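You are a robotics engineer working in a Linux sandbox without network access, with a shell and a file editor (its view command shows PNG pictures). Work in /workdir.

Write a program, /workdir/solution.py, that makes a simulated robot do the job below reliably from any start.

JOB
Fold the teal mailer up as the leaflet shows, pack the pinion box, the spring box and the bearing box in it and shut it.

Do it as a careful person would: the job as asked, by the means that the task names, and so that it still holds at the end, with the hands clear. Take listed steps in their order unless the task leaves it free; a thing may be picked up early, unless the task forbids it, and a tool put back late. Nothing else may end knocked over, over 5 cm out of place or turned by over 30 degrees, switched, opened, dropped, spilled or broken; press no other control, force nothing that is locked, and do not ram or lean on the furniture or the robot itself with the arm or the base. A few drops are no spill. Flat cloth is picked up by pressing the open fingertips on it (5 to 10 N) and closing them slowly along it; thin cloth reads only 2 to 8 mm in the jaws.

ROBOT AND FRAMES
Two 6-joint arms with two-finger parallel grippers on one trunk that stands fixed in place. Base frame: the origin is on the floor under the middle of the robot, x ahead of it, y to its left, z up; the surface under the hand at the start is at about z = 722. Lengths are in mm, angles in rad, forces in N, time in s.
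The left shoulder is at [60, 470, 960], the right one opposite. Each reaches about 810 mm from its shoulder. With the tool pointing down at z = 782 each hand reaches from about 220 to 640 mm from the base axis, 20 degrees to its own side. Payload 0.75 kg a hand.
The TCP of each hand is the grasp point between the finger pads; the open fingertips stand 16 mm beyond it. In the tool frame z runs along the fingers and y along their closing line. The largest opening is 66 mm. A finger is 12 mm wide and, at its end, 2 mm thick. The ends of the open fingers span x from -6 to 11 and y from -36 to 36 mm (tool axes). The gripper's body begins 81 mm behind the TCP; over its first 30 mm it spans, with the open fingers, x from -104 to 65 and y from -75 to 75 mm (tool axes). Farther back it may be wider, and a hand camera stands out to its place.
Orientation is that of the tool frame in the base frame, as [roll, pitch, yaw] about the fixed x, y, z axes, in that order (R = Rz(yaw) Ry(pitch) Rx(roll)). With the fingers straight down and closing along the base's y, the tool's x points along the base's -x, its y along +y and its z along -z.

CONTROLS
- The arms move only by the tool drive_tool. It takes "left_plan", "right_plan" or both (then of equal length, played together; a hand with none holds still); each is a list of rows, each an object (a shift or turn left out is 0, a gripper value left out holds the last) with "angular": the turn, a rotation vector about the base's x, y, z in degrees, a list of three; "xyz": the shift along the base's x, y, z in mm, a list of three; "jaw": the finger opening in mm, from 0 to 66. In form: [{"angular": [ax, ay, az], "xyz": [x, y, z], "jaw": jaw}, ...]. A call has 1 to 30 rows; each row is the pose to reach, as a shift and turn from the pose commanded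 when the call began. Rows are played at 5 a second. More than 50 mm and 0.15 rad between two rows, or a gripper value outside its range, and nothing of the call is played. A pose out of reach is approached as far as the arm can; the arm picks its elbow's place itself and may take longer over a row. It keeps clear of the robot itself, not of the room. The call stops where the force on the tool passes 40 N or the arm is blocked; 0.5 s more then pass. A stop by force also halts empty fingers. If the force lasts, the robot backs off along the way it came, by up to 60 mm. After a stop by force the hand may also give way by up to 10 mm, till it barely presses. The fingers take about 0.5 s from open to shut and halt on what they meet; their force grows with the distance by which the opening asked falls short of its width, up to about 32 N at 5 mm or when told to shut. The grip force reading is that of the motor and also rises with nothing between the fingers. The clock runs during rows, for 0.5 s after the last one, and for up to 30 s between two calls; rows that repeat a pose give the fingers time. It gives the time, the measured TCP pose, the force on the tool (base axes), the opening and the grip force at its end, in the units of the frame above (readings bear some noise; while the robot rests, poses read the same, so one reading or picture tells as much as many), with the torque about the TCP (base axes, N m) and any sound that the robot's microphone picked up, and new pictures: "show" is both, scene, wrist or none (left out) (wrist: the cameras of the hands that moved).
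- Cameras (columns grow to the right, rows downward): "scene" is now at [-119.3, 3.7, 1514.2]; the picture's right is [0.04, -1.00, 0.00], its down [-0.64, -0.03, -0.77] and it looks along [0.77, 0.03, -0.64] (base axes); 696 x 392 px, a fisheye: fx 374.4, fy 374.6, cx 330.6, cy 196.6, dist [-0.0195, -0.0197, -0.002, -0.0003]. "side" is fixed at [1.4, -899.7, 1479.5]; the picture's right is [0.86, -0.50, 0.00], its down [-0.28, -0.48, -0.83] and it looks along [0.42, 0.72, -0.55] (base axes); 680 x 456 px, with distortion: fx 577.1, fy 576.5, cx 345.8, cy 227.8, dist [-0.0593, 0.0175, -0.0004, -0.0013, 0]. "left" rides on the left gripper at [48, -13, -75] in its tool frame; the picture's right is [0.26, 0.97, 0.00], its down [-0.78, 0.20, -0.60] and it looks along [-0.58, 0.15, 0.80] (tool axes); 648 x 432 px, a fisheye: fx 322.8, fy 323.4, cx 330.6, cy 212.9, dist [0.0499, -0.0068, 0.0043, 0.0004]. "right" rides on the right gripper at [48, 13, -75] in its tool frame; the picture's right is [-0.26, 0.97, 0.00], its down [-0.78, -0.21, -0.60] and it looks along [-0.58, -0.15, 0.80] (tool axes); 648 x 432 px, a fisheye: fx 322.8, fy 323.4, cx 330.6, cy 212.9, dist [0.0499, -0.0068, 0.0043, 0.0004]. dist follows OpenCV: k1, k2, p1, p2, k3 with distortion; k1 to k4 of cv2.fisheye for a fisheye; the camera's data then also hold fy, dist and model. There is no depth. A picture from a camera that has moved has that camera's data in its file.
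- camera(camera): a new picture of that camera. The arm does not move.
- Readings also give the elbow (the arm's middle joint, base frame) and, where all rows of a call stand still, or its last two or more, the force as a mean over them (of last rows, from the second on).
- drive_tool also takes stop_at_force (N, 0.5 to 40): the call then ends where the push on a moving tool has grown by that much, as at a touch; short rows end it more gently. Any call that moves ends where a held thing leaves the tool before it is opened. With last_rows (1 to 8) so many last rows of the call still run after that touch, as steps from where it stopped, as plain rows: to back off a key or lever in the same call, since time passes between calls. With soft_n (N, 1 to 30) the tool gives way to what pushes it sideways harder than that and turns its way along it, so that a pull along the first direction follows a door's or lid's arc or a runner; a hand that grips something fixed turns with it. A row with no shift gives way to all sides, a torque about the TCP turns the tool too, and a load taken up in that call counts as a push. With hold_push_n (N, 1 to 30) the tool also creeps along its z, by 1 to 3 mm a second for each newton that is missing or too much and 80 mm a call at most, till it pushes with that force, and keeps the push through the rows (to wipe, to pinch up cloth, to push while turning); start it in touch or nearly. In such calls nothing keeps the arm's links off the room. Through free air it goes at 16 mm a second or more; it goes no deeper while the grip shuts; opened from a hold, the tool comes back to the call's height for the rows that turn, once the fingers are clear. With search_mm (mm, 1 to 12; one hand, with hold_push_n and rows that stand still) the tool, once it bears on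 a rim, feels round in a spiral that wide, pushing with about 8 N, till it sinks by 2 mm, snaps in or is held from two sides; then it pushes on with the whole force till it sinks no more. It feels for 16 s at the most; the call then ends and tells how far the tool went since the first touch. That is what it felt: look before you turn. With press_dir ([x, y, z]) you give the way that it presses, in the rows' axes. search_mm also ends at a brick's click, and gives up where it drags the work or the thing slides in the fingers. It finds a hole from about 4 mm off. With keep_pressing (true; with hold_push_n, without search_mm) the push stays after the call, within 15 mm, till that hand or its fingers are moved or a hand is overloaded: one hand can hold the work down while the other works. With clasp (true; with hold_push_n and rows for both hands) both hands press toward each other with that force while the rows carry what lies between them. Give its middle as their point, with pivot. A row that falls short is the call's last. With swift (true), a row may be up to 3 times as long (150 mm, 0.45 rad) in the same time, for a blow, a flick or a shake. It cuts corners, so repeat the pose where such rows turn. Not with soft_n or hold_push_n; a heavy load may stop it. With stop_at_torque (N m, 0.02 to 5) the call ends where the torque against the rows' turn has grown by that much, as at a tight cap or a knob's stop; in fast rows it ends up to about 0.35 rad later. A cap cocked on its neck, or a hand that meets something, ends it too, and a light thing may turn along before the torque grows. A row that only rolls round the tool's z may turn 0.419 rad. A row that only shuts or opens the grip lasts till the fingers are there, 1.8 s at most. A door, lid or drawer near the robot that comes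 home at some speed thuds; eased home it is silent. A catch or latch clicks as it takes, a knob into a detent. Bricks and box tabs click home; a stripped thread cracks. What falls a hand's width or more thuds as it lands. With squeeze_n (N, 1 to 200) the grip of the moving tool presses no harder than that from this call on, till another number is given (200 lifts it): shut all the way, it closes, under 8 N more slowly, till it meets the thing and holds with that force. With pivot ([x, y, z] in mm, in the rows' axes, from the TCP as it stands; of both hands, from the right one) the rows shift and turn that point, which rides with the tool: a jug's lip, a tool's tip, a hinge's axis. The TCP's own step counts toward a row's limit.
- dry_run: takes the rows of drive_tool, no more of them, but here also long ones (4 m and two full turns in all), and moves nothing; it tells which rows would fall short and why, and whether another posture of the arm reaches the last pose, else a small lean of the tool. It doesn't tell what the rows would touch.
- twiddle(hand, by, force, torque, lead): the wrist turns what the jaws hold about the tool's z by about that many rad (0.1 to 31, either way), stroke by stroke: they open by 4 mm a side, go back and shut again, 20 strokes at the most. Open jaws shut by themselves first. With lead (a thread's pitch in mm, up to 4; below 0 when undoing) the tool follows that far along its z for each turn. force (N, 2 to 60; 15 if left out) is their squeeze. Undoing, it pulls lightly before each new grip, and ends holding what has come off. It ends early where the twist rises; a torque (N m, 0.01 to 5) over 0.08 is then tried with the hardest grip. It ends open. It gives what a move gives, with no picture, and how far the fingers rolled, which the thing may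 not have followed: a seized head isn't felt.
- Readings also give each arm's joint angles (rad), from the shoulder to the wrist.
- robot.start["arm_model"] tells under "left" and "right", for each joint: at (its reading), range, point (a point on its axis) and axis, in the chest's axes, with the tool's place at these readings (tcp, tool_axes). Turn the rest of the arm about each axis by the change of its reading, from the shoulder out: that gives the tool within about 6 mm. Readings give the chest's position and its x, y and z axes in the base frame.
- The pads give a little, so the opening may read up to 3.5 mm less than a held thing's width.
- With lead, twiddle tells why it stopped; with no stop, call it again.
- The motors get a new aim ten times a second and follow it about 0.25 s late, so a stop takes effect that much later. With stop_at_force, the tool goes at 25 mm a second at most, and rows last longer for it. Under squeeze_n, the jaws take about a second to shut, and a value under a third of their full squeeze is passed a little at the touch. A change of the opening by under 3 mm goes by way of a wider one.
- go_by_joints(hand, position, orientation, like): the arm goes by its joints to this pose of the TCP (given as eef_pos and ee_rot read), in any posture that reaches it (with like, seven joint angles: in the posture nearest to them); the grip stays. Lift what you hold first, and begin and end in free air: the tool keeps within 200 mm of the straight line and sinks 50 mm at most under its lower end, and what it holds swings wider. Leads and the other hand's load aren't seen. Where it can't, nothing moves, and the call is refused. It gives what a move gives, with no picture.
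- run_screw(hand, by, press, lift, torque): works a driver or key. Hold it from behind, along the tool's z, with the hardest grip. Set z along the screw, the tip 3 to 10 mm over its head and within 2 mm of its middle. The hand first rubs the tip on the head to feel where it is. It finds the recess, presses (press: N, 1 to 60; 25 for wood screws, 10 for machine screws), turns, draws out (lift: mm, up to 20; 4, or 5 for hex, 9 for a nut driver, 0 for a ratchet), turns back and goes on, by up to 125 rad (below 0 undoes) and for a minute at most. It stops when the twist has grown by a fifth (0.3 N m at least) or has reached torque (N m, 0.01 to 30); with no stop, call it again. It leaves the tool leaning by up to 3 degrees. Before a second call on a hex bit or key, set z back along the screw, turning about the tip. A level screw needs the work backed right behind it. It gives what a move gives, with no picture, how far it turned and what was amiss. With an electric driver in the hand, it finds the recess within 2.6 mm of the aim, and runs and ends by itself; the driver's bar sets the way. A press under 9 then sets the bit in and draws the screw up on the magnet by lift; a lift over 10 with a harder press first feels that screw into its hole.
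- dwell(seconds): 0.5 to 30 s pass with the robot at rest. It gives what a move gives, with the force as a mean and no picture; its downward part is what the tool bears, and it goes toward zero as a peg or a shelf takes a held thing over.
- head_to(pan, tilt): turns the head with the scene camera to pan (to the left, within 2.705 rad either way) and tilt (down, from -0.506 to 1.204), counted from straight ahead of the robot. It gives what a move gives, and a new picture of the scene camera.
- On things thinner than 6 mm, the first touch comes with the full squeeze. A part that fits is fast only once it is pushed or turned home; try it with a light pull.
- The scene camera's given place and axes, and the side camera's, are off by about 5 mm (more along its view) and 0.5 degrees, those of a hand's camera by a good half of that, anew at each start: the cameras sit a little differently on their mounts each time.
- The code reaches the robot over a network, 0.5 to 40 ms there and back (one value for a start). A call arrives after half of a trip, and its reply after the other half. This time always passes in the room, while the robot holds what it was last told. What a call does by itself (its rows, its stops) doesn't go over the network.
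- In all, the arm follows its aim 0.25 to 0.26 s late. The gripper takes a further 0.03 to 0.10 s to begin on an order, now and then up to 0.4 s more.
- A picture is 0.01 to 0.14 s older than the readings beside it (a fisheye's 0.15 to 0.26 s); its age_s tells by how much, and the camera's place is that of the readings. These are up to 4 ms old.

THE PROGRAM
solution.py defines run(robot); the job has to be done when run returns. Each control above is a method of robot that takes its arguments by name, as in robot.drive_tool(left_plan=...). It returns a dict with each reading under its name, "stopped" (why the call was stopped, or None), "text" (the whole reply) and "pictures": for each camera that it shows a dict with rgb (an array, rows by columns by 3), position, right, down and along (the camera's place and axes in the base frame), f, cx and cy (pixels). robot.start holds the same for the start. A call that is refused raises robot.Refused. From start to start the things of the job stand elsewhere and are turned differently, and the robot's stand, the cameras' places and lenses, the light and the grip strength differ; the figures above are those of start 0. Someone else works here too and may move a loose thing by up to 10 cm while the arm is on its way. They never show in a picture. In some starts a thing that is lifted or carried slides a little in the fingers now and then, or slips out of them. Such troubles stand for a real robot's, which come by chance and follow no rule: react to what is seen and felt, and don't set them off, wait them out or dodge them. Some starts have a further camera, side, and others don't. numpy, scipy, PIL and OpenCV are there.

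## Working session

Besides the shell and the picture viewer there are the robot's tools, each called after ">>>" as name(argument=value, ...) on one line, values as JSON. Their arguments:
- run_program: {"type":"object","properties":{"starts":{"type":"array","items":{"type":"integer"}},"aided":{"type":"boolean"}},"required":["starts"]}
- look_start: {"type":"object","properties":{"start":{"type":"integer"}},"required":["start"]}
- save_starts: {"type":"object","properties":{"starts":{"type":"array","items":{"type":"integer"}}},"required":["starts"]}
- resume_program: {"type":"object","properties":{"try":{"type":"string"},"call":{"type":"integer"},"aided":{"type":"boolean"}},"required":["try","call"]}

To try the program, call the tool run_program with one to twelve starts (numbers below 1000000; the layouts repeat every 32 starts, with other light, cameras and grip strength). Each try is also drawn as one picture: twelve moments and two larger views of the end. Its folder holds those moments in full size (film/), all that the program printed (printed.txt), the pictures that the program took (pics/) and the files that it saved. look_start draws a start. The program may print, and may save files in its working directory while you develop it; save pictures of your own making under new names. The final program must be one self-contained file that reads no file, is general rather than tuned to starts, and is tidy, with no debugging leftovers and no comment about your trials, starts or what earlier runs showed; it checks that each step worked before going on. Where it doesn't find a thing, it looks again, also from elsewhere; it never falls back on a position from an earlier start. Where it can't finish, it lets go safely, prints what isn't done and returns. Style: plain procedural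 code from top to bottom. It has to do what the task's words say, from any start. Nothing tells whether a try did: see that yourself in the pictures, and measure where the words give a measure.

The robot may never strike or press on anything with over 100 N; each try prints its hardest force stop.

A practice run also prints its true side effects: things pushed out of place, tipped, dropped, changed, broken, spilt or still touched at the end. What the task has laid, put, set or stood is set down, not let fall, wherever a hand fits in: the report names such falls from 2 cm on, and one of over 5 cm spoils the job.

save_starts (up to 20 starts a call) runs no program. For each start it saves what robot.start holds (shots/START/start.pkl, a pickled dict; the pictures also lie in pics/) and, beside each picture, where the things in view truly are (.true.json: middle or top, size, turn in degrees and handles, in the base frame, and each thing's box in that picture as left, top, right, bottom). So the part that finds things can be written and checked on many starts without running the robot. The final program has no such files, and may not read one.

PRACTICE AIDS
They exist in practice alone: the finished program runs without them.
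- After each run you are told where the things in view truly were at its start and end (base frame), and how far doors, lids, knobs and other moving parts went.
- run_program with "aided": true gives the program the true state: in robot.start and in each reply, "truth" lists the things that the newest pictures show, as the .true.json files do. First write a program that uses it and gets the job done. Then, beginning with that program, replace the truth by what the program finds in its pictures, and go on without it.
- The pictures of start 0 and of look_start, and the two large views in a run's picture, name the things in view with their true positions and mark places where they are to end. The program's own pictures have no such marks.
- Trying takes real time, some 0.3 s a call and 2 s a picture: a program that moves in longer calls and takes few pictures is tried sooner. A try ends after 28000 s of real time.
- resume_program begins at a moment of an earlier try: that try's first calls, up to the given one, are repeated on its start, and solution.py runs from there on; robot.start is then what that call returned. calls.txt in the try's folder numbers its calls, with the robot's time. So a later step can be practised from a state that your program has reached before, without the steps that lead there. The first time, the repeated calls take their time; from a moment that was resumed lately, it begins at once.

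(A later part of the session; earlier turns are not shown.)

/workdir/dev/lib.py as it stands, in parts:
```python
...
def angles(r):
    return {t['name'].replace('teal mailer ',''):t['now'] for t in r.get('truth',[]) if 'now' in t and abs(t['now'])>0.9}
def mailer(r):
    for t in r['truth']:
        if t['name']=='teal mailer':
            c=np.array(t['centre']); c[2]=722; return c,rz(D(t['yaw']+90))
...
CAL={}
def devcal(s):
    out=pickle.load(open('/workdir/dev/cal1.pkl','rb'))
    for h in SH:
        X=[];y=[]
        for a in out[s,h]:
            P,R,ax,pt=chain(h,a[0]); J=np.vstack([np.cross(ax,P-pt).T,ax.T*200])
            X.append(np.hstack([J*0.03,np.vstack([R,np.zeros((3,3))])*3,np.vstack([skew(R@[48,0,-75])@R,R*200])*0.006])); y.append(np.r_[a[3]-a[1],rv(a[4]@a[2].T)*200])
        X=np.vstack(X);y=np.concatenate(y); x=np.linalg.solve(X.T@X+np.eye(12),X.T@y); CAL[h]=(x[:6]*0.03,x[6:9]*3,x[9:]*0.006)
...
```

```bash
cd /workdir
cat > dev/core.py <<'E'
import numpy as np
from scipy.spatial.transform import Rotation

# ---------------------------------------------------------------- arm model
HANDS = ("left", "right")
SHOULDER = {"left": np.array([60.0, 470, 960]), "right": np.array([60.0, -470, 960])}
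SIGNS = {"left": np.array([-1.0, 1, 1, -1, 1, -1]), "right": np.ones(6)}
LOW = np.array([-3.05, -1.81, 0.04, -3.05, -1.83, -3.05])
HIGH = np.array([3.05, 1.22, 3.10, 3.05, 2.19, 3.05])
FLANGE = np.array([[0.0, 0, 1], [0, 1, 0], [-1, 0, 0]])
DOWN = np.diag([-1.0, 1, -1])
LAG = np.array([4.5, 12.5, 7.0, 2.5, 2.5, 6.0]) * 1e-3      # rad that friction holds a joint back
GIVE = np.array([5.0, 4.3, 4.0, 15.0, 5.0, 50.0]) * 1e-6    # rad per N mm
rad = np.radians
ARM = {}


def rot_x(a):
    c, s = np.cos(a), np.sin(a)
    return np.array([[1, 0, 0], [0, c, -s], [0, s, c]])


def rot_y(a):
    c, s = np.cos(a), np.sin(a)
    return np.array([[c, 0, s], [0, 1, 0], [-s, 0, c]])


def rot_z(a):
    c, s = np.cos(a), np.sin(a)
    return np.array([[c, -s, 0], [s, c, 0], [0, 0, 1]])


def rotvec(R):
    return Rotation.from_matrix(R).as_rotvec()


def rotmat(w):
    return Rotation.from_rotvec(w).as_matrix()


def orient(heading, tilt, spin=0):
    """Tool axes: fingers tilted from the vertical toward a heading, then spun about themselves (degrees)."""
    return rot_z(rad(heading)) @ rot_y(-rad(tilt)) @ DOWN @ rot_z(rad(spin))


def chain(hand, q):
    """TCP, tool axes, joint axes and points on these axes."""
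    q = q * SIGNS[hand]
    R1 = rot_z(q[0])
    R2 = R1 @ rot_y(q[1])
    elbow = SHOULDER[hand] + R2 @ [60, 0, 300]
    R3 = R2 @ rot_y(q[2] - np.pi / 2)
    wrist = elbow + 300 * R3[:, 0]
    R4 = R3 @ rot_x(q[3])
    R5 = R4 @ rot_y(q[4])
    axes = np.array([R1[:, 2], R1[:, 1], R1[:, 1], R3[:, 0], R4[:, 1], R5[:, 0]]) * SIGNS[hand][:, None]
    points = np.array([SHOULDER[hand], SHOULDER[hand], elbow, wrist, wrist, wrist])
    return wrist + 199.7 * R5[:, 0], R5 @ rot_x(q[5]) @ FLANGE, axes, points


def solve(hand, P, R, like=None):
    """Joint angles for a pose (the wrist posture nearest to like), or None beyond the arm's length."""
    w = P - 199.7 * R[:, 2] - SHOULDER[hand]
    flat, dist, upper = np.hypot(w[0], w[1]), np.linalg.norm(w), np.hypot(60, 300)
    if dist > upper + 299.5:
        return None
    lean = np.arctan2(flat, w[2]) - np.arccos((upper ** 2 + dist ** 2 - 300 ** 2) / (2 * upper * dist))
    bend = np.pi - np.arccos((upper ** 2 + 300 ** 2 - dist ** 2) / (600 * upper))
    q1, q2, q3 = np.arctan2(w[1], w[0]), lean - np.arctan2(60, 300), bend + np.arctan2(60, 300)
    M = (rot_z(q1) @ rot_y(q2 + q3 - np.pi / 2)).T @ R @ FLANGE.T
    q4, q5, q6 = np.arctan2(M[1, 0], -M[2, 0]), np.arccos(np.clip(M[0, 0], -1, 1)), np.arctan2(M[0, 1], M[0, 2])
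    both = [np.array([q1, q2, q3, q4, q5, q6]) * SIGNS[hand],
            np.array([q1, q2, q3, q4 - np.copysign(np.pi, q4), -q5, q6 - np.copysign(np.pi, q6)]) * SIGNS[hand]]
    if like is None:
        return both[0] if abs(q4) < 1.9 else both[1]
    return min(both, key=lambda q: np.abs(q - like).sum())


def sag(hand, q):
    """How far each joint hangs off its command under the arm's weight."""
    P, R, axes, points = chain(hand, q)
    load = lambda at: np.cross(at - points, [0, 0, -1e-6]).__mul__(axes).sum(1)
    return (load(points[2]) * [0, 49, 0, 0, 0, 0] + load(points[3]) * [0, -17, 45, 0, 0, 0]
            + load(P) * [0, 35, -4, 51, 17, 0] + (load(P - 100 * R[:, 0]) - load(P)) * [0, 0, 0, -22, -18, 39])


# ---------------------------------------------------------------- moving
class Trouble(Exception):
    """The job cannot go on as planned."""


def read_pose(reply, hand):
    return np.array(reply[hand + "_eef_pos"]), Rotation.from_euler("xyz", reply[hand + "_ee_rot"]).as_matrix()


def take_readings(reply):
    for hand, arm in ARM.items():
        joints = np.delete(np.array(reply[hand + "_joint angles"]), 2)
        arm["pose"] = read_pose(reply, hand)
        fine = solve(hand, *arm["pose"], like=joints)
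        arm["read"] = fine if fine is not None and np.abs(fine - joints).max() < 0.02 else joints
        arm["force"] = np.array(reply.get(hand + "_mean force", reply[hand + "_ft_force"]))
        arm["width"] = reply[hand + "_gripper_width"]


def begin(robot):
    for hand in HANDS:
        ARM[hand] = dict(offset=np.zeros(6), mount=np.zeros(6), sense=np.zeros(6), bias=np.zeros(6),
                         push=np.zeros(3), jaw=66.0)
    take_readings(robot.start)
    for hand, arm in ARM.items():
        arm["goal"] = arm["read"].copy()
        arm["command"] = (chain(hand, arm["read"] - sag(hand, arm["read"]))[0], DOWN)


def hand_pose(hand, key="read"):
    """Where the hand truly is (or, with key "goal", where it was last sent)."""
    return chain(hand, ARM[hand][key] + ARM[hand]["offset"])[:2]


def joints_for(hand, P, R, like=None):
    q = solve(hand, P, R, like)
    if q is None or (q - ARM[hand]["offset"] < LOW + 0.03).any() or (q - ARM[hand]["offset"] > HIGH - 0.03).any():
        raise Trouble("the %s hand cannot reach %s" % (hand, np.round(P)))
    return q - ARM[hand]["offset"]


def stations(hand, way, step):
    """Cuts a way of (TCP, axes, jaw, push, free) into rows of (joints, jaw, push); free legs go by the joints."""
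    arm = ARM[hand]
    q, jaw, push, rows = arm["goal"], arm["jaw"], arm["push"], []
    for P1, R1, jaw1, push1, free in way:
        P0, R0 = chain(hand, q + arm["offset"])[:2]
        q0, jaw0, push0 = q, jaw, push
        P1, R1 = P0 if P1 is None else P1, R0 if R1 is None else R1
        jaw, push = jaw if jaw1 is None else jaw1, np.zeros(3) if push1 is None else np.array(push1, float)
        turn = rotvec(R1 @ R0.T)
        count = max(np.linalg.norm(P1 - P0) / step, np.linalg.norm(turn) / min(0.11, step / 100), 1)
        if free:
            q1 = joints_for(hand, P1, R1)
            count = max(count, np.abs(q1 - q0).max() / 0.12)
        count = int(np.ceil(count - 1e-6))
        for t in np.arange(1, count + 1) / count:
            q = q0 + (q1 - q0) * t if free else joints_for(hand, P0 + (P1 - P0) * t, rotmat(turn * t) @ R0, q)
            rows.append((q, jaw0 + (jaw - jaw0) * t, push0 + (push - push0) * t))
    return rows


def aims(hand, rows):
    """Commanded poses that make the soft arm pass through these rows, no step larger than is allowed."""
    arm = ARM[hand]
    last, sense, pose, out = arm["goal"], arm["sense"], arm["command"], []
    for q, jaw, push in rows:
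        sense = np.clip(sense + (q - last) / 0.002, -1, 1)
        P, R, axes, points = chain(hand, q)
        torque = np.cross(axes, P + 16 * R[:, 2] - points) @ push
        P, R = chain(hand, q - sag(hand, q) + arm["bias"] + LAG * sense + GIVE * torque)[:2]
        turn = rotvec(R @ pose[1].T)
        count = int(max(np.linalg.norm(P - pose[0]) / 48, np.linalg.norm(turn) / 0.145)) + 1
        for t in np.arange(1, count + 1) / count:
            out.append(dict(command=(pose[0] + (P - pose[0]) * t, rotmat(turn * t) @ pose[1]),
                            goal=last + (q - last) * t, sense=sense, jaw=jaw, push=push))
        last, pose = q, (P, R)
    return out


def play(robot, rows, show="none", **options):
    """Plays rows of both hands together. A stopped call makes the measured pose the new starting point."""
    plans = {hand: aims(hand, r) for hand, r in rows.items()}
    total = max(len(p) for p in plans.values())
    for first in range(0, total, 30):
        last, call = min(first + 30, total), {}
        for hand, plan in plans.items():
            P0, R0 = ARM[hand]["command"]
            part = [plan[min(i, len(plan) - 1)] for i in range(first, last)]
            call[hand + "_plan"] = [dict(xyz=(a["command"][0] - P0).tolist(), jaw=float(a["jaw"]),
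                                         angular=np.degrees(rotvec(a["command"][1] @ R0.T)).tolist()) for a in part]
            ARM[hand].update(part[-1])
        reply = robot.drive_tool(show=show if last == total else "none", **call, **options)
        take_readings(reply)
        if reply["stopped"] or "out of reach" in reply["text"]:
            for hand in plans:
                arm = ARM[hand]
                arm.update(command=arm["pose"], goal=arm["read"], sense=np.zeros(6), push=np.zeros(3), bias=np.zeros(6))
            raise Trouble(reply["stopped"] or "a pose was out of reach")
    return reply


def move(robot, step=20, show="none", **ways):
    return play(robot, {hand: stations(hand, way, step) for hand, way in ways.items()}, show)


def trim(robot, hands, tolerance=1.0, rounds=2):
    """In free air: corrects what is left between the goal and the readings."""
    for _ in range(rounds):
        rows = {}
        for hand in hands:
            arm = ARM[hand]
            miss = arm["goal"] - arm["read"]
            if np.linalg.norm(hand_pose(hand)[0] - hand_pose(hand, "goal")[0]) > tolerance:
                arm["bias"] = np.clip(arm["bias"] + miss, -0.04, 0.04)
                arm["sense"] = np.clip(arm["sense"] + miss / 0.002 * (np.abs(miss) > 0.002), -1, 1)
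                rows[hand] = [(arm["goal"], arm["jaw"], arm["push"])]
        if not rows:
            break
        play(robot, rows)
E
cat > dev/dv.py <<'E'
import pickle, os, copy
import core
from core import *
import lib
np.set_printoptions(suppress=True,precision=1,linewidth=200)
G={'c':np.zeros(3),'M':np.eye(3),'tip':{h:np.array([2,0,16.]) for h in HANDS},'n':0}
class Spy:
    """wraps the robot: remembers the last reply"""
    def __init__(s,robot): s.rb=robot; s.start=robot.start; s.last=robot.start; s.Refused=robot.Refused
    def __getattr__(s,k):
        def f(**kw):
            r=getattr(s.rb,k)(**kw); G['n']+=1
            s.last=r
            for l in r['text'].split('\n'):
                if 'sound' in l or 'heard' in l or 'click' in l or 'microph' in l: print('   SOUND',l)
            return r
        return f
def init(robot,cal,resume=None):
    r=Spy(robot)
    if resume:
        a,g=pickle.load(open('/workdir/runs/%s.pkl'%resume,'rb')); ARM.update(a); G.update(g); take_readings(robot.start); return r
    begin(r); lib.devcal(cal)
    for h in HANDS: ARM[h]['offset']=lib.CAL[h][0]
    frame(r); return r
def mark(name):
    pickle.dump((ARM,G),open(name+'.pkl','wb')); print('MARK',name,G['n'])
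def frame(r):
    m=lib.mailer(r.last)
    if m: G['c'],G['M']=m
    else: print('no mailer in truth')
def W(h,p,R=None,jaw=None,push=None,free=False):
    if R is None: R=G['R'+h]
    G['R'+h]=R; Rw=G['M']@R
    return (G['c']+G['M']@np.array(p,float)-Rw@G['tip'][h],Rw,jaw,None if push is None else G['M']@np.array(push,float),free)
def where(h):
    P,R=hand_pose(h); return G['M'].T@(P+R@G['tip'][h]-G['c'])
def mv(r,h,*way,step=15,**kw): return move(r,step=step,**{h:[W(h,*w) for w in way]},**kw)
def fly(r,h,p,R,jaw=None): return move(r,step=40,**{h:[W(h,p,R,jaw,None,True)]})
def short(n): return ''.join(w[0] for w in n.split()).upper() if ' ' in n else n
def say(r,t,h='right'):
    m=lib.mailer(r.last); mm='box(%.0f,%.0f,%.0f)'%(*(G['M'].T@(m[0]-G['c']))[:2],np.degrees(rotvec(m[1]@G['M'].T))[2]) if m else ''
    tl=[x['tilt'] for x in r.last['truth'] if x['name']=='teal mailer' and x['tilt']]
    print(t,where(h),'F',np.round(G['M'].T@ARM[h]['force']).astype(int),'j%.0f'%ARM[h]['width'],' '.join('%s=%.0f'%(short(k),v) for k,v in lib.angles(r.last).items() if abs(v)>1.9),mm,('tilt%s'%tl if tl else ''),flush=True)
def pic(r,c): return r.camera(camera=c)['pictures'][c]
E
cat > solution.py <<'E'
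import sys; sys.path.insert(0,'/workdir/dev')
from dv import *
def run(robot):
    r=init(robot,7)
    fly(r,'right',[0,-330,200],orient(70,20,0))
    fly(r,'left',[0,-10,60],orient(-60,8,0),0)
    mv(r,'left',([0,-10,9],)); say(r,'pre','left'); trim(r,['left']); say(r,'trim','left')
    mv(r,'left',([0,-10,3],),([0,-10,3],None,None,[0,0,-12]),step=4); say(r,'hold','left')
    J=30; G['tip']['right']=np.array([2,-J/2,16])
    fly(r,'right',[25,-218,90],orient(90,42,90),J)
    mv(r,'right',([25,-218,6],)); say(r,'pre'); trim(r,['right']); say(r,'trim')
    mv(r,'right',([25,-218,1],None,None,[0,0,-3]),step=4); say(r,'down')
    pic(r,'side'); mark('a')
    for y in range(-214,-198,3):
        mv(r,'right',([25,y,1],None,None,[0,0,-3]),step=4); say(r,'in')
    pic(r,'right')
    for z in range(4,20,4):
        mv(r,'right',([25,-198,z],),step=4); say(r,'up')
    pic(r,'right'); pic(r,'side')
    for a in (20,40,60,80):
        mv(r,'right',([25,-83-115*np.cos(rad(a)),115*np.sin(rad(a))],),step=10); say(r,'arc%d'%a)
    pic(r,'side')
    mv(r,'right',([25,-190,130],)); say(r,'back')
    r.dwell(seconds=5); say(r,'later')
    pic(r,'side')
E
```

```text
(no output)
```

>>> run_program(starts=[7], aided=true)

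```text
start 7: the program ran to its end; ended at 36 s after 33 calls; force stops 0; side effects: mailer is still touched; picture: runs/010_start7/film.png
truly, at the start (base frame, mm): teal mailer middle [361.0, 133.0, 723.0], turned -87.0 degrees; pinion box middle [329.0, -163.0, 734.0], turned -90.0 degrees; teal mailer inside top [365.0, 134.0, 725.0], turned -87.0 degrees; spring box middle [409.0, -164.0, 734.0], turned -90.0 degrees; bearing box middle [487.0, -165.0, 734.0], turned -90.0 degrees; order tray middle [409.0, -164.0, 728.0], turned -90.0 degrees; teal mailer right inner wall middle [372.0, -47.0, 723.0], turned to -0.0 degrees (shut 90.0, open 0.0); green club t-shirt middle [417.0, -344.0, 748.0], its own corners (two of the hem, then the upper outer ends) [[523.0, -395.0, 724.0], [429.0, -300.0, 724.0], [426.0, -331.0, 728.0], [461.0, -433.0, 723.0]], the middle of its top edge [351.0, -328.0, 726.0], 22% lying open; teal mailer right wall top middle [370.0, -14.0, 723.0], turned to -0.0 degrees (shut 90.0, open 0.0); teal mailer right outer wall middle [368.0, 20.0, 723.0], turned to -0.0 degrees (shut 90.0, open 0.0); teal mailer front wall middle [280.0, 129.0, 723.0], turned to 0.0 degrees (shut 90.0, open 0.0); teal mailer right back ear middle [448.0, 36.0, 723.0], turned to 0.0 degrees (shut 90.0, open 0.0); teal mailer right front ear middle [287.0, 27.0, 723.0], turned to -0.0 degrees (shut 90.0, open 0.0); teal mailer left front ear middle [275.0, 231.0, 723.0], turned to -0.0 degrees (shut 90.0, open 0.0); teal mailer back wall middle [443.0, 138.0, 723.0], turned to -0.0 degrees (shut 90.0, open 0.0); teal mailer left outer wall middle [355.0, 247.0, 723.0], turned to -0.0 degrees (shut 90.0, open 0.0)
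truly, at the end (base frame, mm): teal mailer middle [363.0, 135.0, 723.0], turned -87.0 degrees; pinion box middle [329.0, -163.0, 734.0], turned -90.0 degrees; teal mailer inside top [367.0, 135.0, 725.0], turned -87.0 degrees; spring box middle [409.0, -164.0, 734.0], turned -90.0 degrees; bearing box middle [487.0, -165.0, 734.0], turned -90.0 degrees; teal mailer back wall middle [445.0, 139.0, 724.0], turned to 0.0 degrees (shut 90.0, open 0.0); teal mailer front wall middle [281.0, 130.0, 724.0], turned to 0.1 degrees (shut 90.0, open 0.0); teal mailer right outer wall middle [370.0, 21.0, 723.0], turned to 0.0 degrees (shut 90.0, open 0.0); teal mailer right back ear middle [449.0, 37.0, 724.0], turned to 0.0 degrees (shut 90.0, open 0.0); teal mailer left outer wall middle [356.0, 248.0, 724.0], turned to 0.2 degrees (shut 90.0, open 0.0); teal mailer right front ear middle [289.0, 27.0, 724.0], turned to 0.0 degrees (shut 90.0, open 0.0); teal mailer left back ear middle [437.0, 242.0, 724.0], turned to 0.1 degrees (shut 90.0, open 0.0); teal mailer right wall top middle [372.0, -13.0, 724.0], turned to 4.7 degrees (shut 90.0, open 0.0); teal mailer left front ear middle [276.0, 232.0, 724.0], turned to 0.0 degrees (shut 90.0, open 0.0); teal mailer right inner wall middle [374.0, -46.0, 726.0], turned to -0.4 degrees (shut 90.0, open 0.0); teal mailer left wall top middle [354.0, 282.0, 724.0], turned to -0.0 degrees (shut 90.0, open 0.0)
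truly, parts that move: teal mailer right inner wall turns from 90 (shut) to 0 (open) degrees: -0 at the start, -0.5 to 12.7 on the way, -0.4 at the end; teal mailer right wall top turns from 90 (shut) to 0 (open) degrees: -0 at the start, -0 to 13 on the way, 4.7 at the end; teal mailer right outer wall turns from 90 (shut) to 0 (open) degrees: -0 at the start, -0 to 4 on the way, 0 at the end; teal mailer front wall turns from 90 (shut) to 0 (open) degrees: 0 at the start, 0 to 0.1 on the way, 0.1 at the end; teal mailer right back ear turns from 90 (shut) to 0 (open) degrees: 0 at the start, 0 to 0 on the way, 0 at the end; teal mailer right front ear turns from 90 (shut) to 0 (open) degrees: -0 at the start, -0 to -0 on the way, 0 at the end; teal mailer left front ear turns from 90 (shut) to 0 (open) degrees: -0 at the start, -0 to -0 on the way, 0 at the end; teal mailer back wall turns from 90 (shut) to 0 (open) degrees: -0 at the start, -0 to -0 on the way, 0 at the end
pre [-0.1 -9.3  7.8] F [-1  0  3] j0  box(0,0,0) 
trim [ 0.7 -8.8 10. ] F [ 2 -2 -6] j0  box(0,0,0) 
hold [ 1.4 -9.2  4.1] F [-5  6 18] j0  box(0,0,0) 
pre [  24.3 -218.7    6.7] F [-5 -4  5] j30  box(0,0,0) 
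trim [  25.1 -217.7    6.4] F [-6 -5  4] j30  box(0,0,0) 
down [  23.9 -217.3    1.8] F [-6 -6 10] j30  box(0,0,0) 
MARK a 12
in [  25.6 -216.     1.8] F [-9 -8  8] j29  box(0,0,0) 
in [  26.9 -215.     1.7] F [-11 -12  13] j29  box(0,0,0) 
in [  28.2 -213.6    1.8] F [ -9 -12  11] j30  box(0,0,0) 
in [  33.1 -212.     1.9] F [ -7 -11  11] j30  box(0,0,0) 
in [  36.4 -211.9    2.1] F [ -8 -13  12] j30  box(0,0,0) 
in [  38.7 -211.6    1.8] F [ -7 -14  12] j30  box(1,1,0) 
up [  39.2 -211.6    2.2] F [ 4 -7 -4] j30  box(1,1,0) 
up [  37.3 -211.6    3.1] F [ 7 -2 -8] j30  box(1,1,0) 
up [  36.  -211.1    6.6] F [ 9 -2 -8] j30  box(1,1,0) 
up [  36.  -210.7   12.9] F [ 9  0 -8] j30 RIW=3 RWT=3 box(1,1,0) 
arc20 [  35.9 -202.7   38.9] F [ 1 -5 -4] j30 RIW=13 RWT=13 ROW=4 box(1,1,0) 
arc40 [  22.8 -169.8   73.9] F [ 0  0 -6] j30 RWT=5 box(1,1,0) 
arc60 [  23.5 -142.    97.2] F [-1 -2 -4] j30 RWT=5 box(1,1,0) 
arc80 [  31.8 -116.3  107.7] F [-13 -20   3] j28 RWT=5 box(2,2,0) 
back [  26.3 -189.4  131.7] F [ 8  7 -4] j30 RWT=5 box(2,2,0) 
later [  26.3 -189.4  131.7] F [ 8  7 -4] j30 RWT=5 box(2,2,0)
```

```bash
cd /workdir; ls; ls dev runs; cat dev/core.py
```

```text
dev
pics
runs
shots
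solution.py
start0
dev:
__pycache__
blank.png
cal1.pkl
calposes.py
core.py
dv.py
flat.py
kin.py
lib.py
mont.py
util.py

runs:
003_start0
004_start27
004_start7
005_start7
006_start7
007_start7
008_start7
009_start7
010_start7
import numpy as np
from scipy.spatial.transform import Rotation

# ---------------------------------------------------------------- arm model
HANDS = ("left", "right")
SHOULDER = {"left": np.array([60.0, 470, 960]), "right": np.array([60.0, -470, 960])}
SIGNS = {"left": np.array([-1.0, 1, 1, -1, 1, -1]), "right": np.ones(6)}
LOW = np.array([-3.05, -1.81, 0.04, -3.05, -1.83, -3.05])
HIGH = np.array([3.05, 1.22, 3.10, 3.05, 2.19, 3.05])
FLANGE = np.array([[0.0, 0, 1], [0, 1, 0], [-1, 0, 0]])
DOWN = np.diag([-1.0, 1, -1])
LAG = np.array([4.5, 12.5, 7.0, 2.5, 2.5, 6.0]) * 1e-3      # rad that friction holds a joint back
GIVE = np.array([5.0, 4.3, 4.0, 15.0, 5.0, 50.0]) * 1e-6    # rad per N mm
rad = np.radians
ARM = {}


def rot_x(a):
    c, s = np.cos(a), np.sin(a)
    return np.array([[1, 0, 0], [0, c, -s], [0, s, c]])


def rot_y(a):
    c, s = np.cos(a), np.sin(a)
    return np.array([[c, 0, s], [0, 1, 0], [-s, 0, c]])


def rot_z(a):
    c, s = np.cos(a), np.sin(a)
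    return np.array([[c, -s, 0], [s, c, 0], [0, 0, 1]])


def rotvec(R):
    return Rotation.from_matrix(R).as_rotvec()


def rotmat(w):
    return Rotation.from_rotvec(w).as_matrix()


def orient(heading, tilt, spin=0):
    """Tool axes: fingers tilted from the vertical toward a heading, then spun about themselves (degrees)."""
    return rot_z(rad(heading)) @ rot_y(-rad(tilt)) @ DOWN @ rot_z(rad(spin))


def chain(hand, q):
    """TCP, tool axes, joint axes and points on these axes."""
    q = q * SIGNS[hand]
    R1 = rot_z(q[0])
    R2 = R1 @ rot_y(q[1])
    elbow = SHOULDER[hand] + R2 @ [60, 0, 300]
    R3 = R2 @ rot_y(q[2] - np.pi / 2)
    wrist = elbow + 300 * R3[:, 0]
    R4 = R3 @ rot_x(q[3])
    R5 = R4 @ rot_y(q[4])
    axes = np.array([R1[:, 2], R1[:, 1], R1[:, 1], R3[:, 0], R4[:, 1], R5[:, 0]]) * SIGNS[hand][:, None]
    points = np.array([SHOULDER[hand], SHOULDER[hand], elbow, wrist, wrist, wrist])
    return wrist + 199.7 * R5[:, 0], R5 @ rot_x(q[5]) @ FLANGE, axes, points


def solve(hand, P, R, like=None):
    """Joint angles for a pose (the wrist posture nearest to like), or None beyond the arm's length."""
    w = P - 199.7 * R[:, 2] - SHOULDER[hand]
    flat, dist, upper = np.hypot(w[0], w[1]), np.linalg.norm(w), np.hypot(60, 300)
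    if dist > upper + 299.5:
        return None
    lean = np.arctan2(flat, w[2]) - np.arccos((upper ** 2 + dist ** 2 - 300 ** 2) / (2 * upper * dist))
    bend = np.pi - np.arccos((upper ** 2 + 300 ** 2 - dist ** 2) / (600 * upper))
    q1, q2, q3 = np.arctan2(w[1], w[0]), lean - np.arctan2(60, 300), bend + np.arctan2(60, 300)
    M = (rot_z(q1) @ rot_y(q2 + q3 - np.pi / 2)).T @ R @ FLANGE.T
    q4, q5, q6 = np.arctan2(M[1, 0], -M[2, 0]), np.arccos(np.clip(M[0, 0], -1, 1)), np.arctan2(M[0, 1], M[0, 2])
    both = [np.array([q1, q2, q3, q4, q5, q6]) * SIGNS[hand],
            np.array([q1, q2, q3, q4 - np.copysign(np.pi, q4), -q5, q6 - np.copysign(np.pi, q6)]) * SIGNS[hand]]
    if like is None:
        return both[0] if abs(q4) < 1.9 else both[1]
    return min(both, key=lambda q: np.abs(q - like).sum())


def sag(hand, q):
    """How far each joint hangs off its command under the arm's weight."""
    P, R, axes, points = chain(hand, q)
    load = lambda at: np.cross(at - points, [0, 0, -1e-6]).__mul__(axes).sum(1)
    return (load(points[2]) * [0, 49, 0, 0, 0, 0] + load(points[3]) * [0, -17, 45, 0, 0, 0]
            + load(P) * [0, 35, -4, 51, 17, 0] + (load(P - 100 * R[:, 0]) - load(P)) * [0, 0, 0, -22, -18, 39])


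# ---------------------------------------------------------------- moving
class Trouble(Exception):
    """The job cannot go on as planned."""


def read_pose(reply, hand):
    return np.array(reply[hand + "_eef_pos"]), Rotation.from_euler("xyz", reply[hand + "_ee_rot"]).as_matrix()


def take_readings(reply):
    for hand, arm in ARM.items():
        joints = np.delete(np.array(reply[hand + "_joint angles"]), 2)
        arm["pose"] = read_pose(reply, hand)
        fine = solve(hand, *arm["pose"], like=joints)
        arm["read"] = fine if fine is not None and np.abs(fine - joints).max() < 0.02 else joints
        arm["force"] = np.array(reply.get(hand + "_mean force", reply[hand + "_ft_force"]))
        arm["width"] = reply[hand + "_gripper_width"]


def begin(robot):
    for hand in HANDS:
        ARM[hand] = dict(offset=np.zeros(6), mount=np.zeros(6), sense=np.zeros(6), bias=np.zeros(6),
                         push=np.zeros(3), jaw=66.0)
    take_readings(robot.start)
    for hand, arm in ARM.items():
        arm["goal"] = arm["read"].copy()
        arm["command"] = (chain(hand, arm["read"] - sag(hand, arm["read"]))[0], DOWN)


def hand_pose(hand, key="read"):
    """Where the hand truly is (or, with key "goal", where it was last sent)."""
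    return chain(hand, ARM[hand][key] + ARM[hand]["offset"])[:2]


def joints_for(hand, P, R, like=None):
    q = solve(hand, P, R, like)
    if q is None or (q - ARM[hand]["offset"] < LOW + 0.03).any() or (q - ARM[hand]["offset"] > HIGH - 0.03).any():
        raise Trouble("the %s hand cannot reach %s" % (hand, np.round(P)))
    return q - ARM[hand]["offset"]


def stations(hand, way, step):
    """Cuts a way of (TCP, axes, jaw, push, free) into rows of (joints, jaw, push); free legs go by the joints."""
    arm = ARM[hand]
    q, jaw, push, rows = arm["goal"], arm["jaw"], arm["push"], []
    for P1, R1, jaw1, push1, free in way:
        P0, R0 = chain(hand, q + arm["offset"])[:2]
        q0, jaw0, push0 = q, jaw, push
        P1, R1 = P0 if P1 is None else P1, R0 if R1 is None else R1
        jaw, push = jaw if jaw1 is None else jaw1, np.zeros(3) if push1 is None else np.array(push1, float)
        turn = rotvec(R1 @ R0.T)
        count = max(np.linalg.norm(P1 - P0) / step, np.linalg.norm(turn) / min(0.11, step / 100), 1)
        if free:
            q1 = joints_for(hand, P1, R1)
            count = max(count, np.abs(q1 - q0).max() / 0.12)
        count = int(np.ceil(count - 1e-6))
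        for t in np.arange(1, count + 1) / count:
            q = q0 + (q1 - q0) * t if free else joints_for(hand, P0 + (P1 - P0) * t, rotmat(turn * t) @ R0, q)
            rows.append((q, jaw0 + (jaw - jaw0) * t, push0 + (push - push0) * t))
    return rows


def aims(hand, rows):
    """Commanded poses that make the soft arm pass through these rows, no step larger than is allowed."""
    arm = ARM[hand]
    last, sense, pose, out = arm["goal"], arm["sense"], arm["command"], []
    for q, jaw, push in rows:
        sense = np.clip(sense + (q - last) / 0.002, -1, 1)
        P, R, axes, points = chain(hand, q)
        torque = np.cross(axes, P + 16 * R[:, 2] - points) @ push
        P, R = chain(hand, q - sag(hand, q) + arm["bias"] + LAG * sense + GIVE * torque)[:2]
        turn = rotvec(R @ pose[1].T)
        count = int(max(np.linalg.norm(P - pose[0]) / 48, np.linalg.norm(turn) / 0.145)) + 1
        for t in np.arange(1, count + 1) / count:
            out.append(dict(command=(pose[0] + (P - pose[0]) * t, rotmat(turn * t) @ pose[1]),
                            goal=last + (q - last) * t, sense=sense, jaw=jaw, push=push))
        last, pose = q, (P, R)
    return out


def play(robot, rows, show="none", **options):
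    """Plays rows of both hands together. A stopped call makes the measured pose the new starting point."""
    plans = {hand: aims(hand, r) for hand, r in rows.items()}
    total = max(len(p) for p in plans.values())
    for first in range(0, total, 30):
        last, call = min(first + 30, total), {}
        for hand, plan in plans.items():
            P0, R0 = ARM[hand]["command"]
            part = [plan[min(i, len(plan) - 1)] for i in range(first, last)]
            call[hand + "_plan"] = [dict(xyz=(a["command"][0] - P0).tolist(), jaw=float(a["jaw"]),
                                         angular=np.degrees(rotvec(a["command"][1] @ R0.T)).tolist()) for a in part]
            ARM[hand].update(part[-1])
        reply = robot.drive_tool(show=show if last == total else "none", **call, **options)
        take_readings(reply)
        if reply["stopped"] or "out of reach" in reply["text"]:
            for hand in plans:
                arm = ARM[hand]
                arm.update(command=arm["pose"], goal=arm["read"], sense=np.zeros(6), push=np.zeros(3), bias=np.zeros(6))
            raise Trouble(reply["stopped"] or "a pose was out of reach")
    return reply


def move(robot, step=20, show="none", **ways):
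    return play(robot, {hand: stations(hand, way, step) for hand, way in ways.items()}, show)


def trim(robot, hands, tolerance=1.0, rounds=2):
    """In free air: corrects what is left between the goal and the readings."""
    for _ in range(rounds):
        rows = {}
        for hand in hands:
            arm = ARM[hand]
            miss = arm["goal"] - arm["read"]
            if np.linalg.norm(hand_pose(hand)[0] - hand_pose(hand, "goal")[0]) > tolerance:
                arm["bias"] = np.clip(arm["bias"] + miss, -0.04, 0.04)
                arm["sense"] = np.clip(arm["sense"] + miss / 0.002 * (np.abs(miss) > 0.002), -1, 1)
                rows[hand] = [(arm["goal"], arm["jaw"], arm["push"])]
        if not rows:
            break
        play(robot, rows)
```

```bash
cd /workdir; cat dev/dv.py; cat solution.py; cat dev/flat.py; cat dev/util.py; cat dev/mont.py
```

```text
import pickle, os, copy
import core
from core import *
import lib
np.set_printoptions(suppress=True,precision=1,linewidth=200)
G={'c':np.zeros(3),'M':np.eye(3),'tip':{h:np.array([2,0,16.]) for h in HANDS},'n':0}
class Spy:
    """wraps the robot: remembers the last reply"""
    def __init__(s,robot): s.rb=robot; s.start=robot.start; s.last=robot.start; s.Refused=robot.Refused
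    def __getattr__(s,k):
        def f(**kw):
            r=getattr(s.rb,k)(**kw); G['n']+=1
            s.last=r
            for l in r['text'].split('\n'):
                if 'sound' in l or 'heard' in l or 'click' in l or 'microph' in l: print('   SOUND',l)
            return r
        return f
def init(robot,cal,resume=None):
    r=Spy(robot)
    if resume:
        a,g=pickle.load(open('/workdir/runs/%s.pkl'%resume,'rb')); ARM.update(a); G.update(g); take_readings(robot.start); return r
    begin(r); lib.devcal(cal)
    for h in HANDS: ARM[h]['offset']=lib.CAL[h][0]
    frame(r); return r
def mark(name):
    pickle.dump((ARM,G),open(name+'.pkl','wb')); print('MARK',name,G['n'])
def frame(r):
    m=lib.mailer(r.last)
    if m: G['c'],G['M']=m
    else: print('no mailer in truth')
def W(h,p,R=None,jaw=None,push=None,free=False):
    if R is None: R=G['R'+h]
    G['R'+h]=R; Rw=G['M']@R
    return (G['c']+G['M']@np.array(p,float)-Rw@G['tip'][h],Rw,jaw,None if push is None else G['M']@np.array(push,float),free)
def where(h):
    P,R=hand_pose(h); return G['M'].T@(P+R@G['tip'][h]-G['c'])
def mv(r,h,*way,step=15,**kw): return move(r,step=step,**{h:[W(h,*w) for w in way]},**kw)
def fly(r,h,p,R,jaw=None): return move(r,step=40,**{h:[W(h,p,R,jaw,None,True)]})
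def short(n): return ''.join(w[0] for w in n.split()).upper() if ' ' in n else n
def say(r,t,h='right'):
    m=lib.mailer(r.last); mm='box(%.0f,%.0f,%.0f)'%(*(G['M'].T@(m[0]-G['c']))[:2],np.degrees(rotvec(m[1]@G['M'].T))[2]) if m else ''
    tl=[x['tilt'] for x in r.last['truth'] if x['name']=='teal mailer' and x['tilt']]
    print(t,where(h),'F',np.round(G['M'].T@ARM[h]['force']).astype(int),'j%.0f'%ARM[h]['width'],' '.join('%s=%.0f'%(short(k),v) for k,v in lib.angles(r.last).items() if abs(v)>1.9),mm,('tilt%s'%tl if tl else ''),flush=True)
def pic(r,c): return r.camera(camera=c)['pictures'][c]
import sys; sys.path.insert(0,'/workdir/dev')
from dv import *
def run(robot):
    r=init(robot,7)
    fly(r,'right',[0,-330,200],orient(70,20,0))
    fly(r,'left',[0,-10,60],orient(-60,8,0),0)
    mv(r,'left',([0,-10,9],)); say(r,'pre','left'); trim(r,['left']); say(r,'trim','left')
    mv(r,'left',([0,-10,3],),([0,-10,3],None,None,[0,0,-12]),step=4); say(r,'hold','left')
    J=30; G['tip']['right']=np.array([2,-J/2,16])
    fly(r,'right',[25,-218,90],orient(90,42,90),J)
    mv(r,'right',([25,-218,6],)); say(r,'pre'); trim(r,['right']); say(r,'trim')
    mv(r,'right',([25,-218,1],None,None,[0,0,-3]),step=4); say(r,'down')
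    pic(r,'side'); mark('a')
    for y in range(-214,-198,3):
        mv(r,'right',([25,y,1],None,None,[0,0,-3]),step=4); say(r,'in')
    pic(r,'right')
    for z in range(4,20,4):
        mv(r,'right',([25,-198,z],),step=4); say(r,'up')
    pic(r,'right'); pic(r,'side')
    for a in (20,40,60,80):
        mv(r,'right',([25,-83-115*np.cos(rad(a)),115*np.sin(rad(a))],),step=10); say(r,'arc%d'%a)
    pic(r,'side')
    mv(r,'right',([25,-190,130],)); say(r,'back')
    r.dwell(seconds=5); say(r,'later')
    pic(r,'side')
from util import *; from kin import *
from scipy.ndimage import map_coordinates
HALF=[(266.5,0),(266.5,48),(260.5,62.5),(246,68.5),(212,68.5),(212,74),(204.5,74),(187,125.5),(157,125.5),(145,117.5),(130,104.5),(119,90),(114.5,77),(110.3,82),(109,103.5),(95,129),(58,129),(52.8,129),(52.8,147),(49.3,147),(46,211),(-46,211),(-49.3,147),(-52.8,147),(-52.8,129),(-58,129),(-95,129),(-109,103.5),(-110.3,82),(-112.5,82),(-112.5,10)]
def samples(half=HALF,d=4):
    P=[];N=[]
    for sg in (1,-1):
        for a,b in zip(half[:-1],half[1:]):
            a=np.array(a,float);b=np.array(b,float);L=np.linalg.norm(b-a)
            if L<7: continue
            t=(b-a)/L
            for s in np.arange(2.5,L-2.4,d):
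                p=a+t*s
                if abs(p[0])<12: continue
                P.append([p[0],sg*p[1],3]);N.append([t[1],-sg*t[0],0])
    return np.array(P),np.array(N)
def teal(rgb):
    f=cv2.GaussianBlur(rgb.astype(np.float32),(0,0),0.7); r,g,b=f[...,0],f[...,1],f[...,2]
    return (np.minimum(g,b*1.1)-r), f.max(2)
def fitflat(p,c,Rm,PN=None,sched=(40,30,20,12,8,5,3,3)):
    P,N=PN or samples(); T,V=teal(p['rgb']); p=dict(p)
    lvl=np.percentile(T[T>20],50); W=P@Rm.T+c; WN=N@Rm.T
    R0=np.array([p['right'],p['down'],p['along']]).T; U,_,Vt=np.linalg.svd(R0); R0=U@Vt; C0=p['position'].copy()
    def cam(x):
        R=ex(x[3:]/200)@R0; q=dict(p); q.update(position=C0+x[:3],right=R[:,0],down=R[:,1],along=R[:,2]); return q
    x=np.zeros(6); H,Wd=T.shape
    for rad in sched:
        q=cam(x); uv=project(q,W); t=project(q,W+np.cross([0,0,1],WN))-uv; t/=np.linalg.norm(t,axis=1)[:,None]; n=np.c_[t[:,1],-t[:,0]]
        n*=np.sign(((project(q,W+WN)-uv)*n).sum(1))[:,None]
        s=np.arange(-rad-3,rad+3.1,0.5); S=uv[:,None]+n[:,None]*s[None,:,None]
        tv=map_coordinates(T,[S[...,1],S[...,0]],order=1,cval=np.nan); vv=map_coordinates(V,[S[...,1],S[...,0]],order=1,cval=0)
        g=np.nan_to_num(tv[:,:-4]-tv[:,4:]); g=g[:,4:-4]; ss=s[6:-6]
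        ok=(np.nan_to_num(tv[:,:-12])>0.5*lvl)&(np.nan_to_num(tv[:,12:],nan=99)<0.15*lvl)&(vv[:,12:]>100)
        g2=np.where(ok,g,0)*(1-0.3*np.abs(ss)/rad); k=g2.argmax(1); good=g2.max(1)>0.2*lvl
        # half level crossing
        d=np.zeros(len(k))
        for i in np.where(good)[0]:
            seg=tv[i,k[i]:k[i]+13]; hi=seg[:2].mean(); lo=seg[-2:].mean(); d[i]=ss[k[i]]-3.25+0.5*np.clip((seg-lo)/(hi-lo),0,1).sum()
        J=np.array([((project(cam(x+e),W)-uv)*n).sum(1) for e in np.eye(6)*0.1]).T/0.1
        dx=np.zeros(6)
        for it in range(8):
            res=d-J@dx; w=good/(1+(res/max(0.7,rad/5))**2)
            dx=np.linalg.solve((J.T*w)@J+np.eye(6)*0.01,(J.T*w)@d-0.01*x)
        x=x+dx
    q=cam(x); inl=good&(np.abs(res)<1.5)
    scale=np.abs(((project(q,W+WN)-uv)*n).sum(1))
    return q,dict(n=inl.sum(),ng=good.sum(),rms=np.sqrt((res[inl]**2).mean()),res=np.where(good,res/scale,np.nan),x=x,scale=scale,H=(J.T*w)@J)
def mpose(T):
    m=T['teal mailer']; a=np.array(T['teal mailer front wall']['pivot']) if 0 else None
    c=np.array(m['centre']); c[2]=722; return c,rz(np.radians(m['yaw']+90))
import numpy as np, cv2, json, pickle, glob
from PIL import Image
def load_pic(path):
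    p=json.load(open(path.replace('.png','.json')))
    p={k:(np.array(v) if isinstance(v,list) else v) for k,v in p.items()}
    p['rgb']=np.array(Image.open(path).convert('RGB'))
    return p
def project(p,P):
    P=np.asarray(P,float); d=P-p['position']
    x=d@p['right']; y=d@p['down']; z=d@p['along']
    k=p['dist']
    if p['model']=='fisheye':
        r=np.hypot(x,y)+1e-9; t=np.arctan2(r,z); t2=t*t
        td=t*(1+t2*(k[0]+t2*(k[1]+t2*(k[2]+t2*k[3]))))
        u=x/r*td; v=y/r*td
    else:
        a=x/z;b=y/z;r2=a*a+b*b; f=1+r2*(k[0]+r2*(k[1]+r2*k[4]))
        u=a*f+2*k[2]*a*b+k[3]*(r2+2*a*a); v=b*f+k[2]*(r2+2*b*b)+2*k[3]*a*b
    return np.stack([p['cx']+p['f']*u,p['cy']+p['fy']*v],-1)
def ortho(p,z,x0,x1,y0,y1,s=1.0):
    xs=np.arange(x1,x0,-1/s); ys=np.arange(y1,y0,-1/s)
    X,Y=np.meshgrid(xs,ys,indexing='ij')
    uv=project(p,np.stack([X,Y,np.full_like(X,z)],-1)).astype(np.float32)
    return cv2.remap(p['rgb'],uv[...,0],uv[...,1],cv2.INTER_CUBIC)
def truth(s):
    T={}
    for f in glob.glob(f'/workdir/shots/{s}/pics/*.true.json'):
        for t in json.load(open(f))['things']: T[t['name']]=t
    return T
def start(s): return pickle.load(open(f'/workdir/shots/{s}/start.pkl','rb'))
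import sys
from PIL import Image, ImageDraw
def mont(files,out,cols=3,scale=1.0,crop=None):
    ims=[Image.open(f).convert('RGB') for f in files]
    if crop: ims=[i.crop(crop) for i in ims]
    ims=[i.resize((int(i.width*scale),int(i.height*scale)),Image.LANCZOS) for i in ims]
    w=max(i.width for i in ims);h=max(i.height for i in ims)
    cols=min(cols,len(ims)); rows=(len(ims)+cols-1)//cols
    W=Image.new('RGB',(w*cols,h*rows))
    for k,i in enumerate(ims):
        ImageDraw.Draw(i).text((3,3),files[k].split('/')[-1],fill=(255,255,0))
        W.paste(i,(w*(k%cols),h*(k//cols)))
    W.save(out)
if __name__=='__main__':
    a=sys.argv[1:]; cols=int(a[0]); scale=float(a[1]); crop=None; a=a[2:]
    if ',' in a[0]: crop=tuple(int(v) for v in a[0].split(',')); a=a[1:]
    mont(a,'/tmp/m.png',cols,scale,crop)
```

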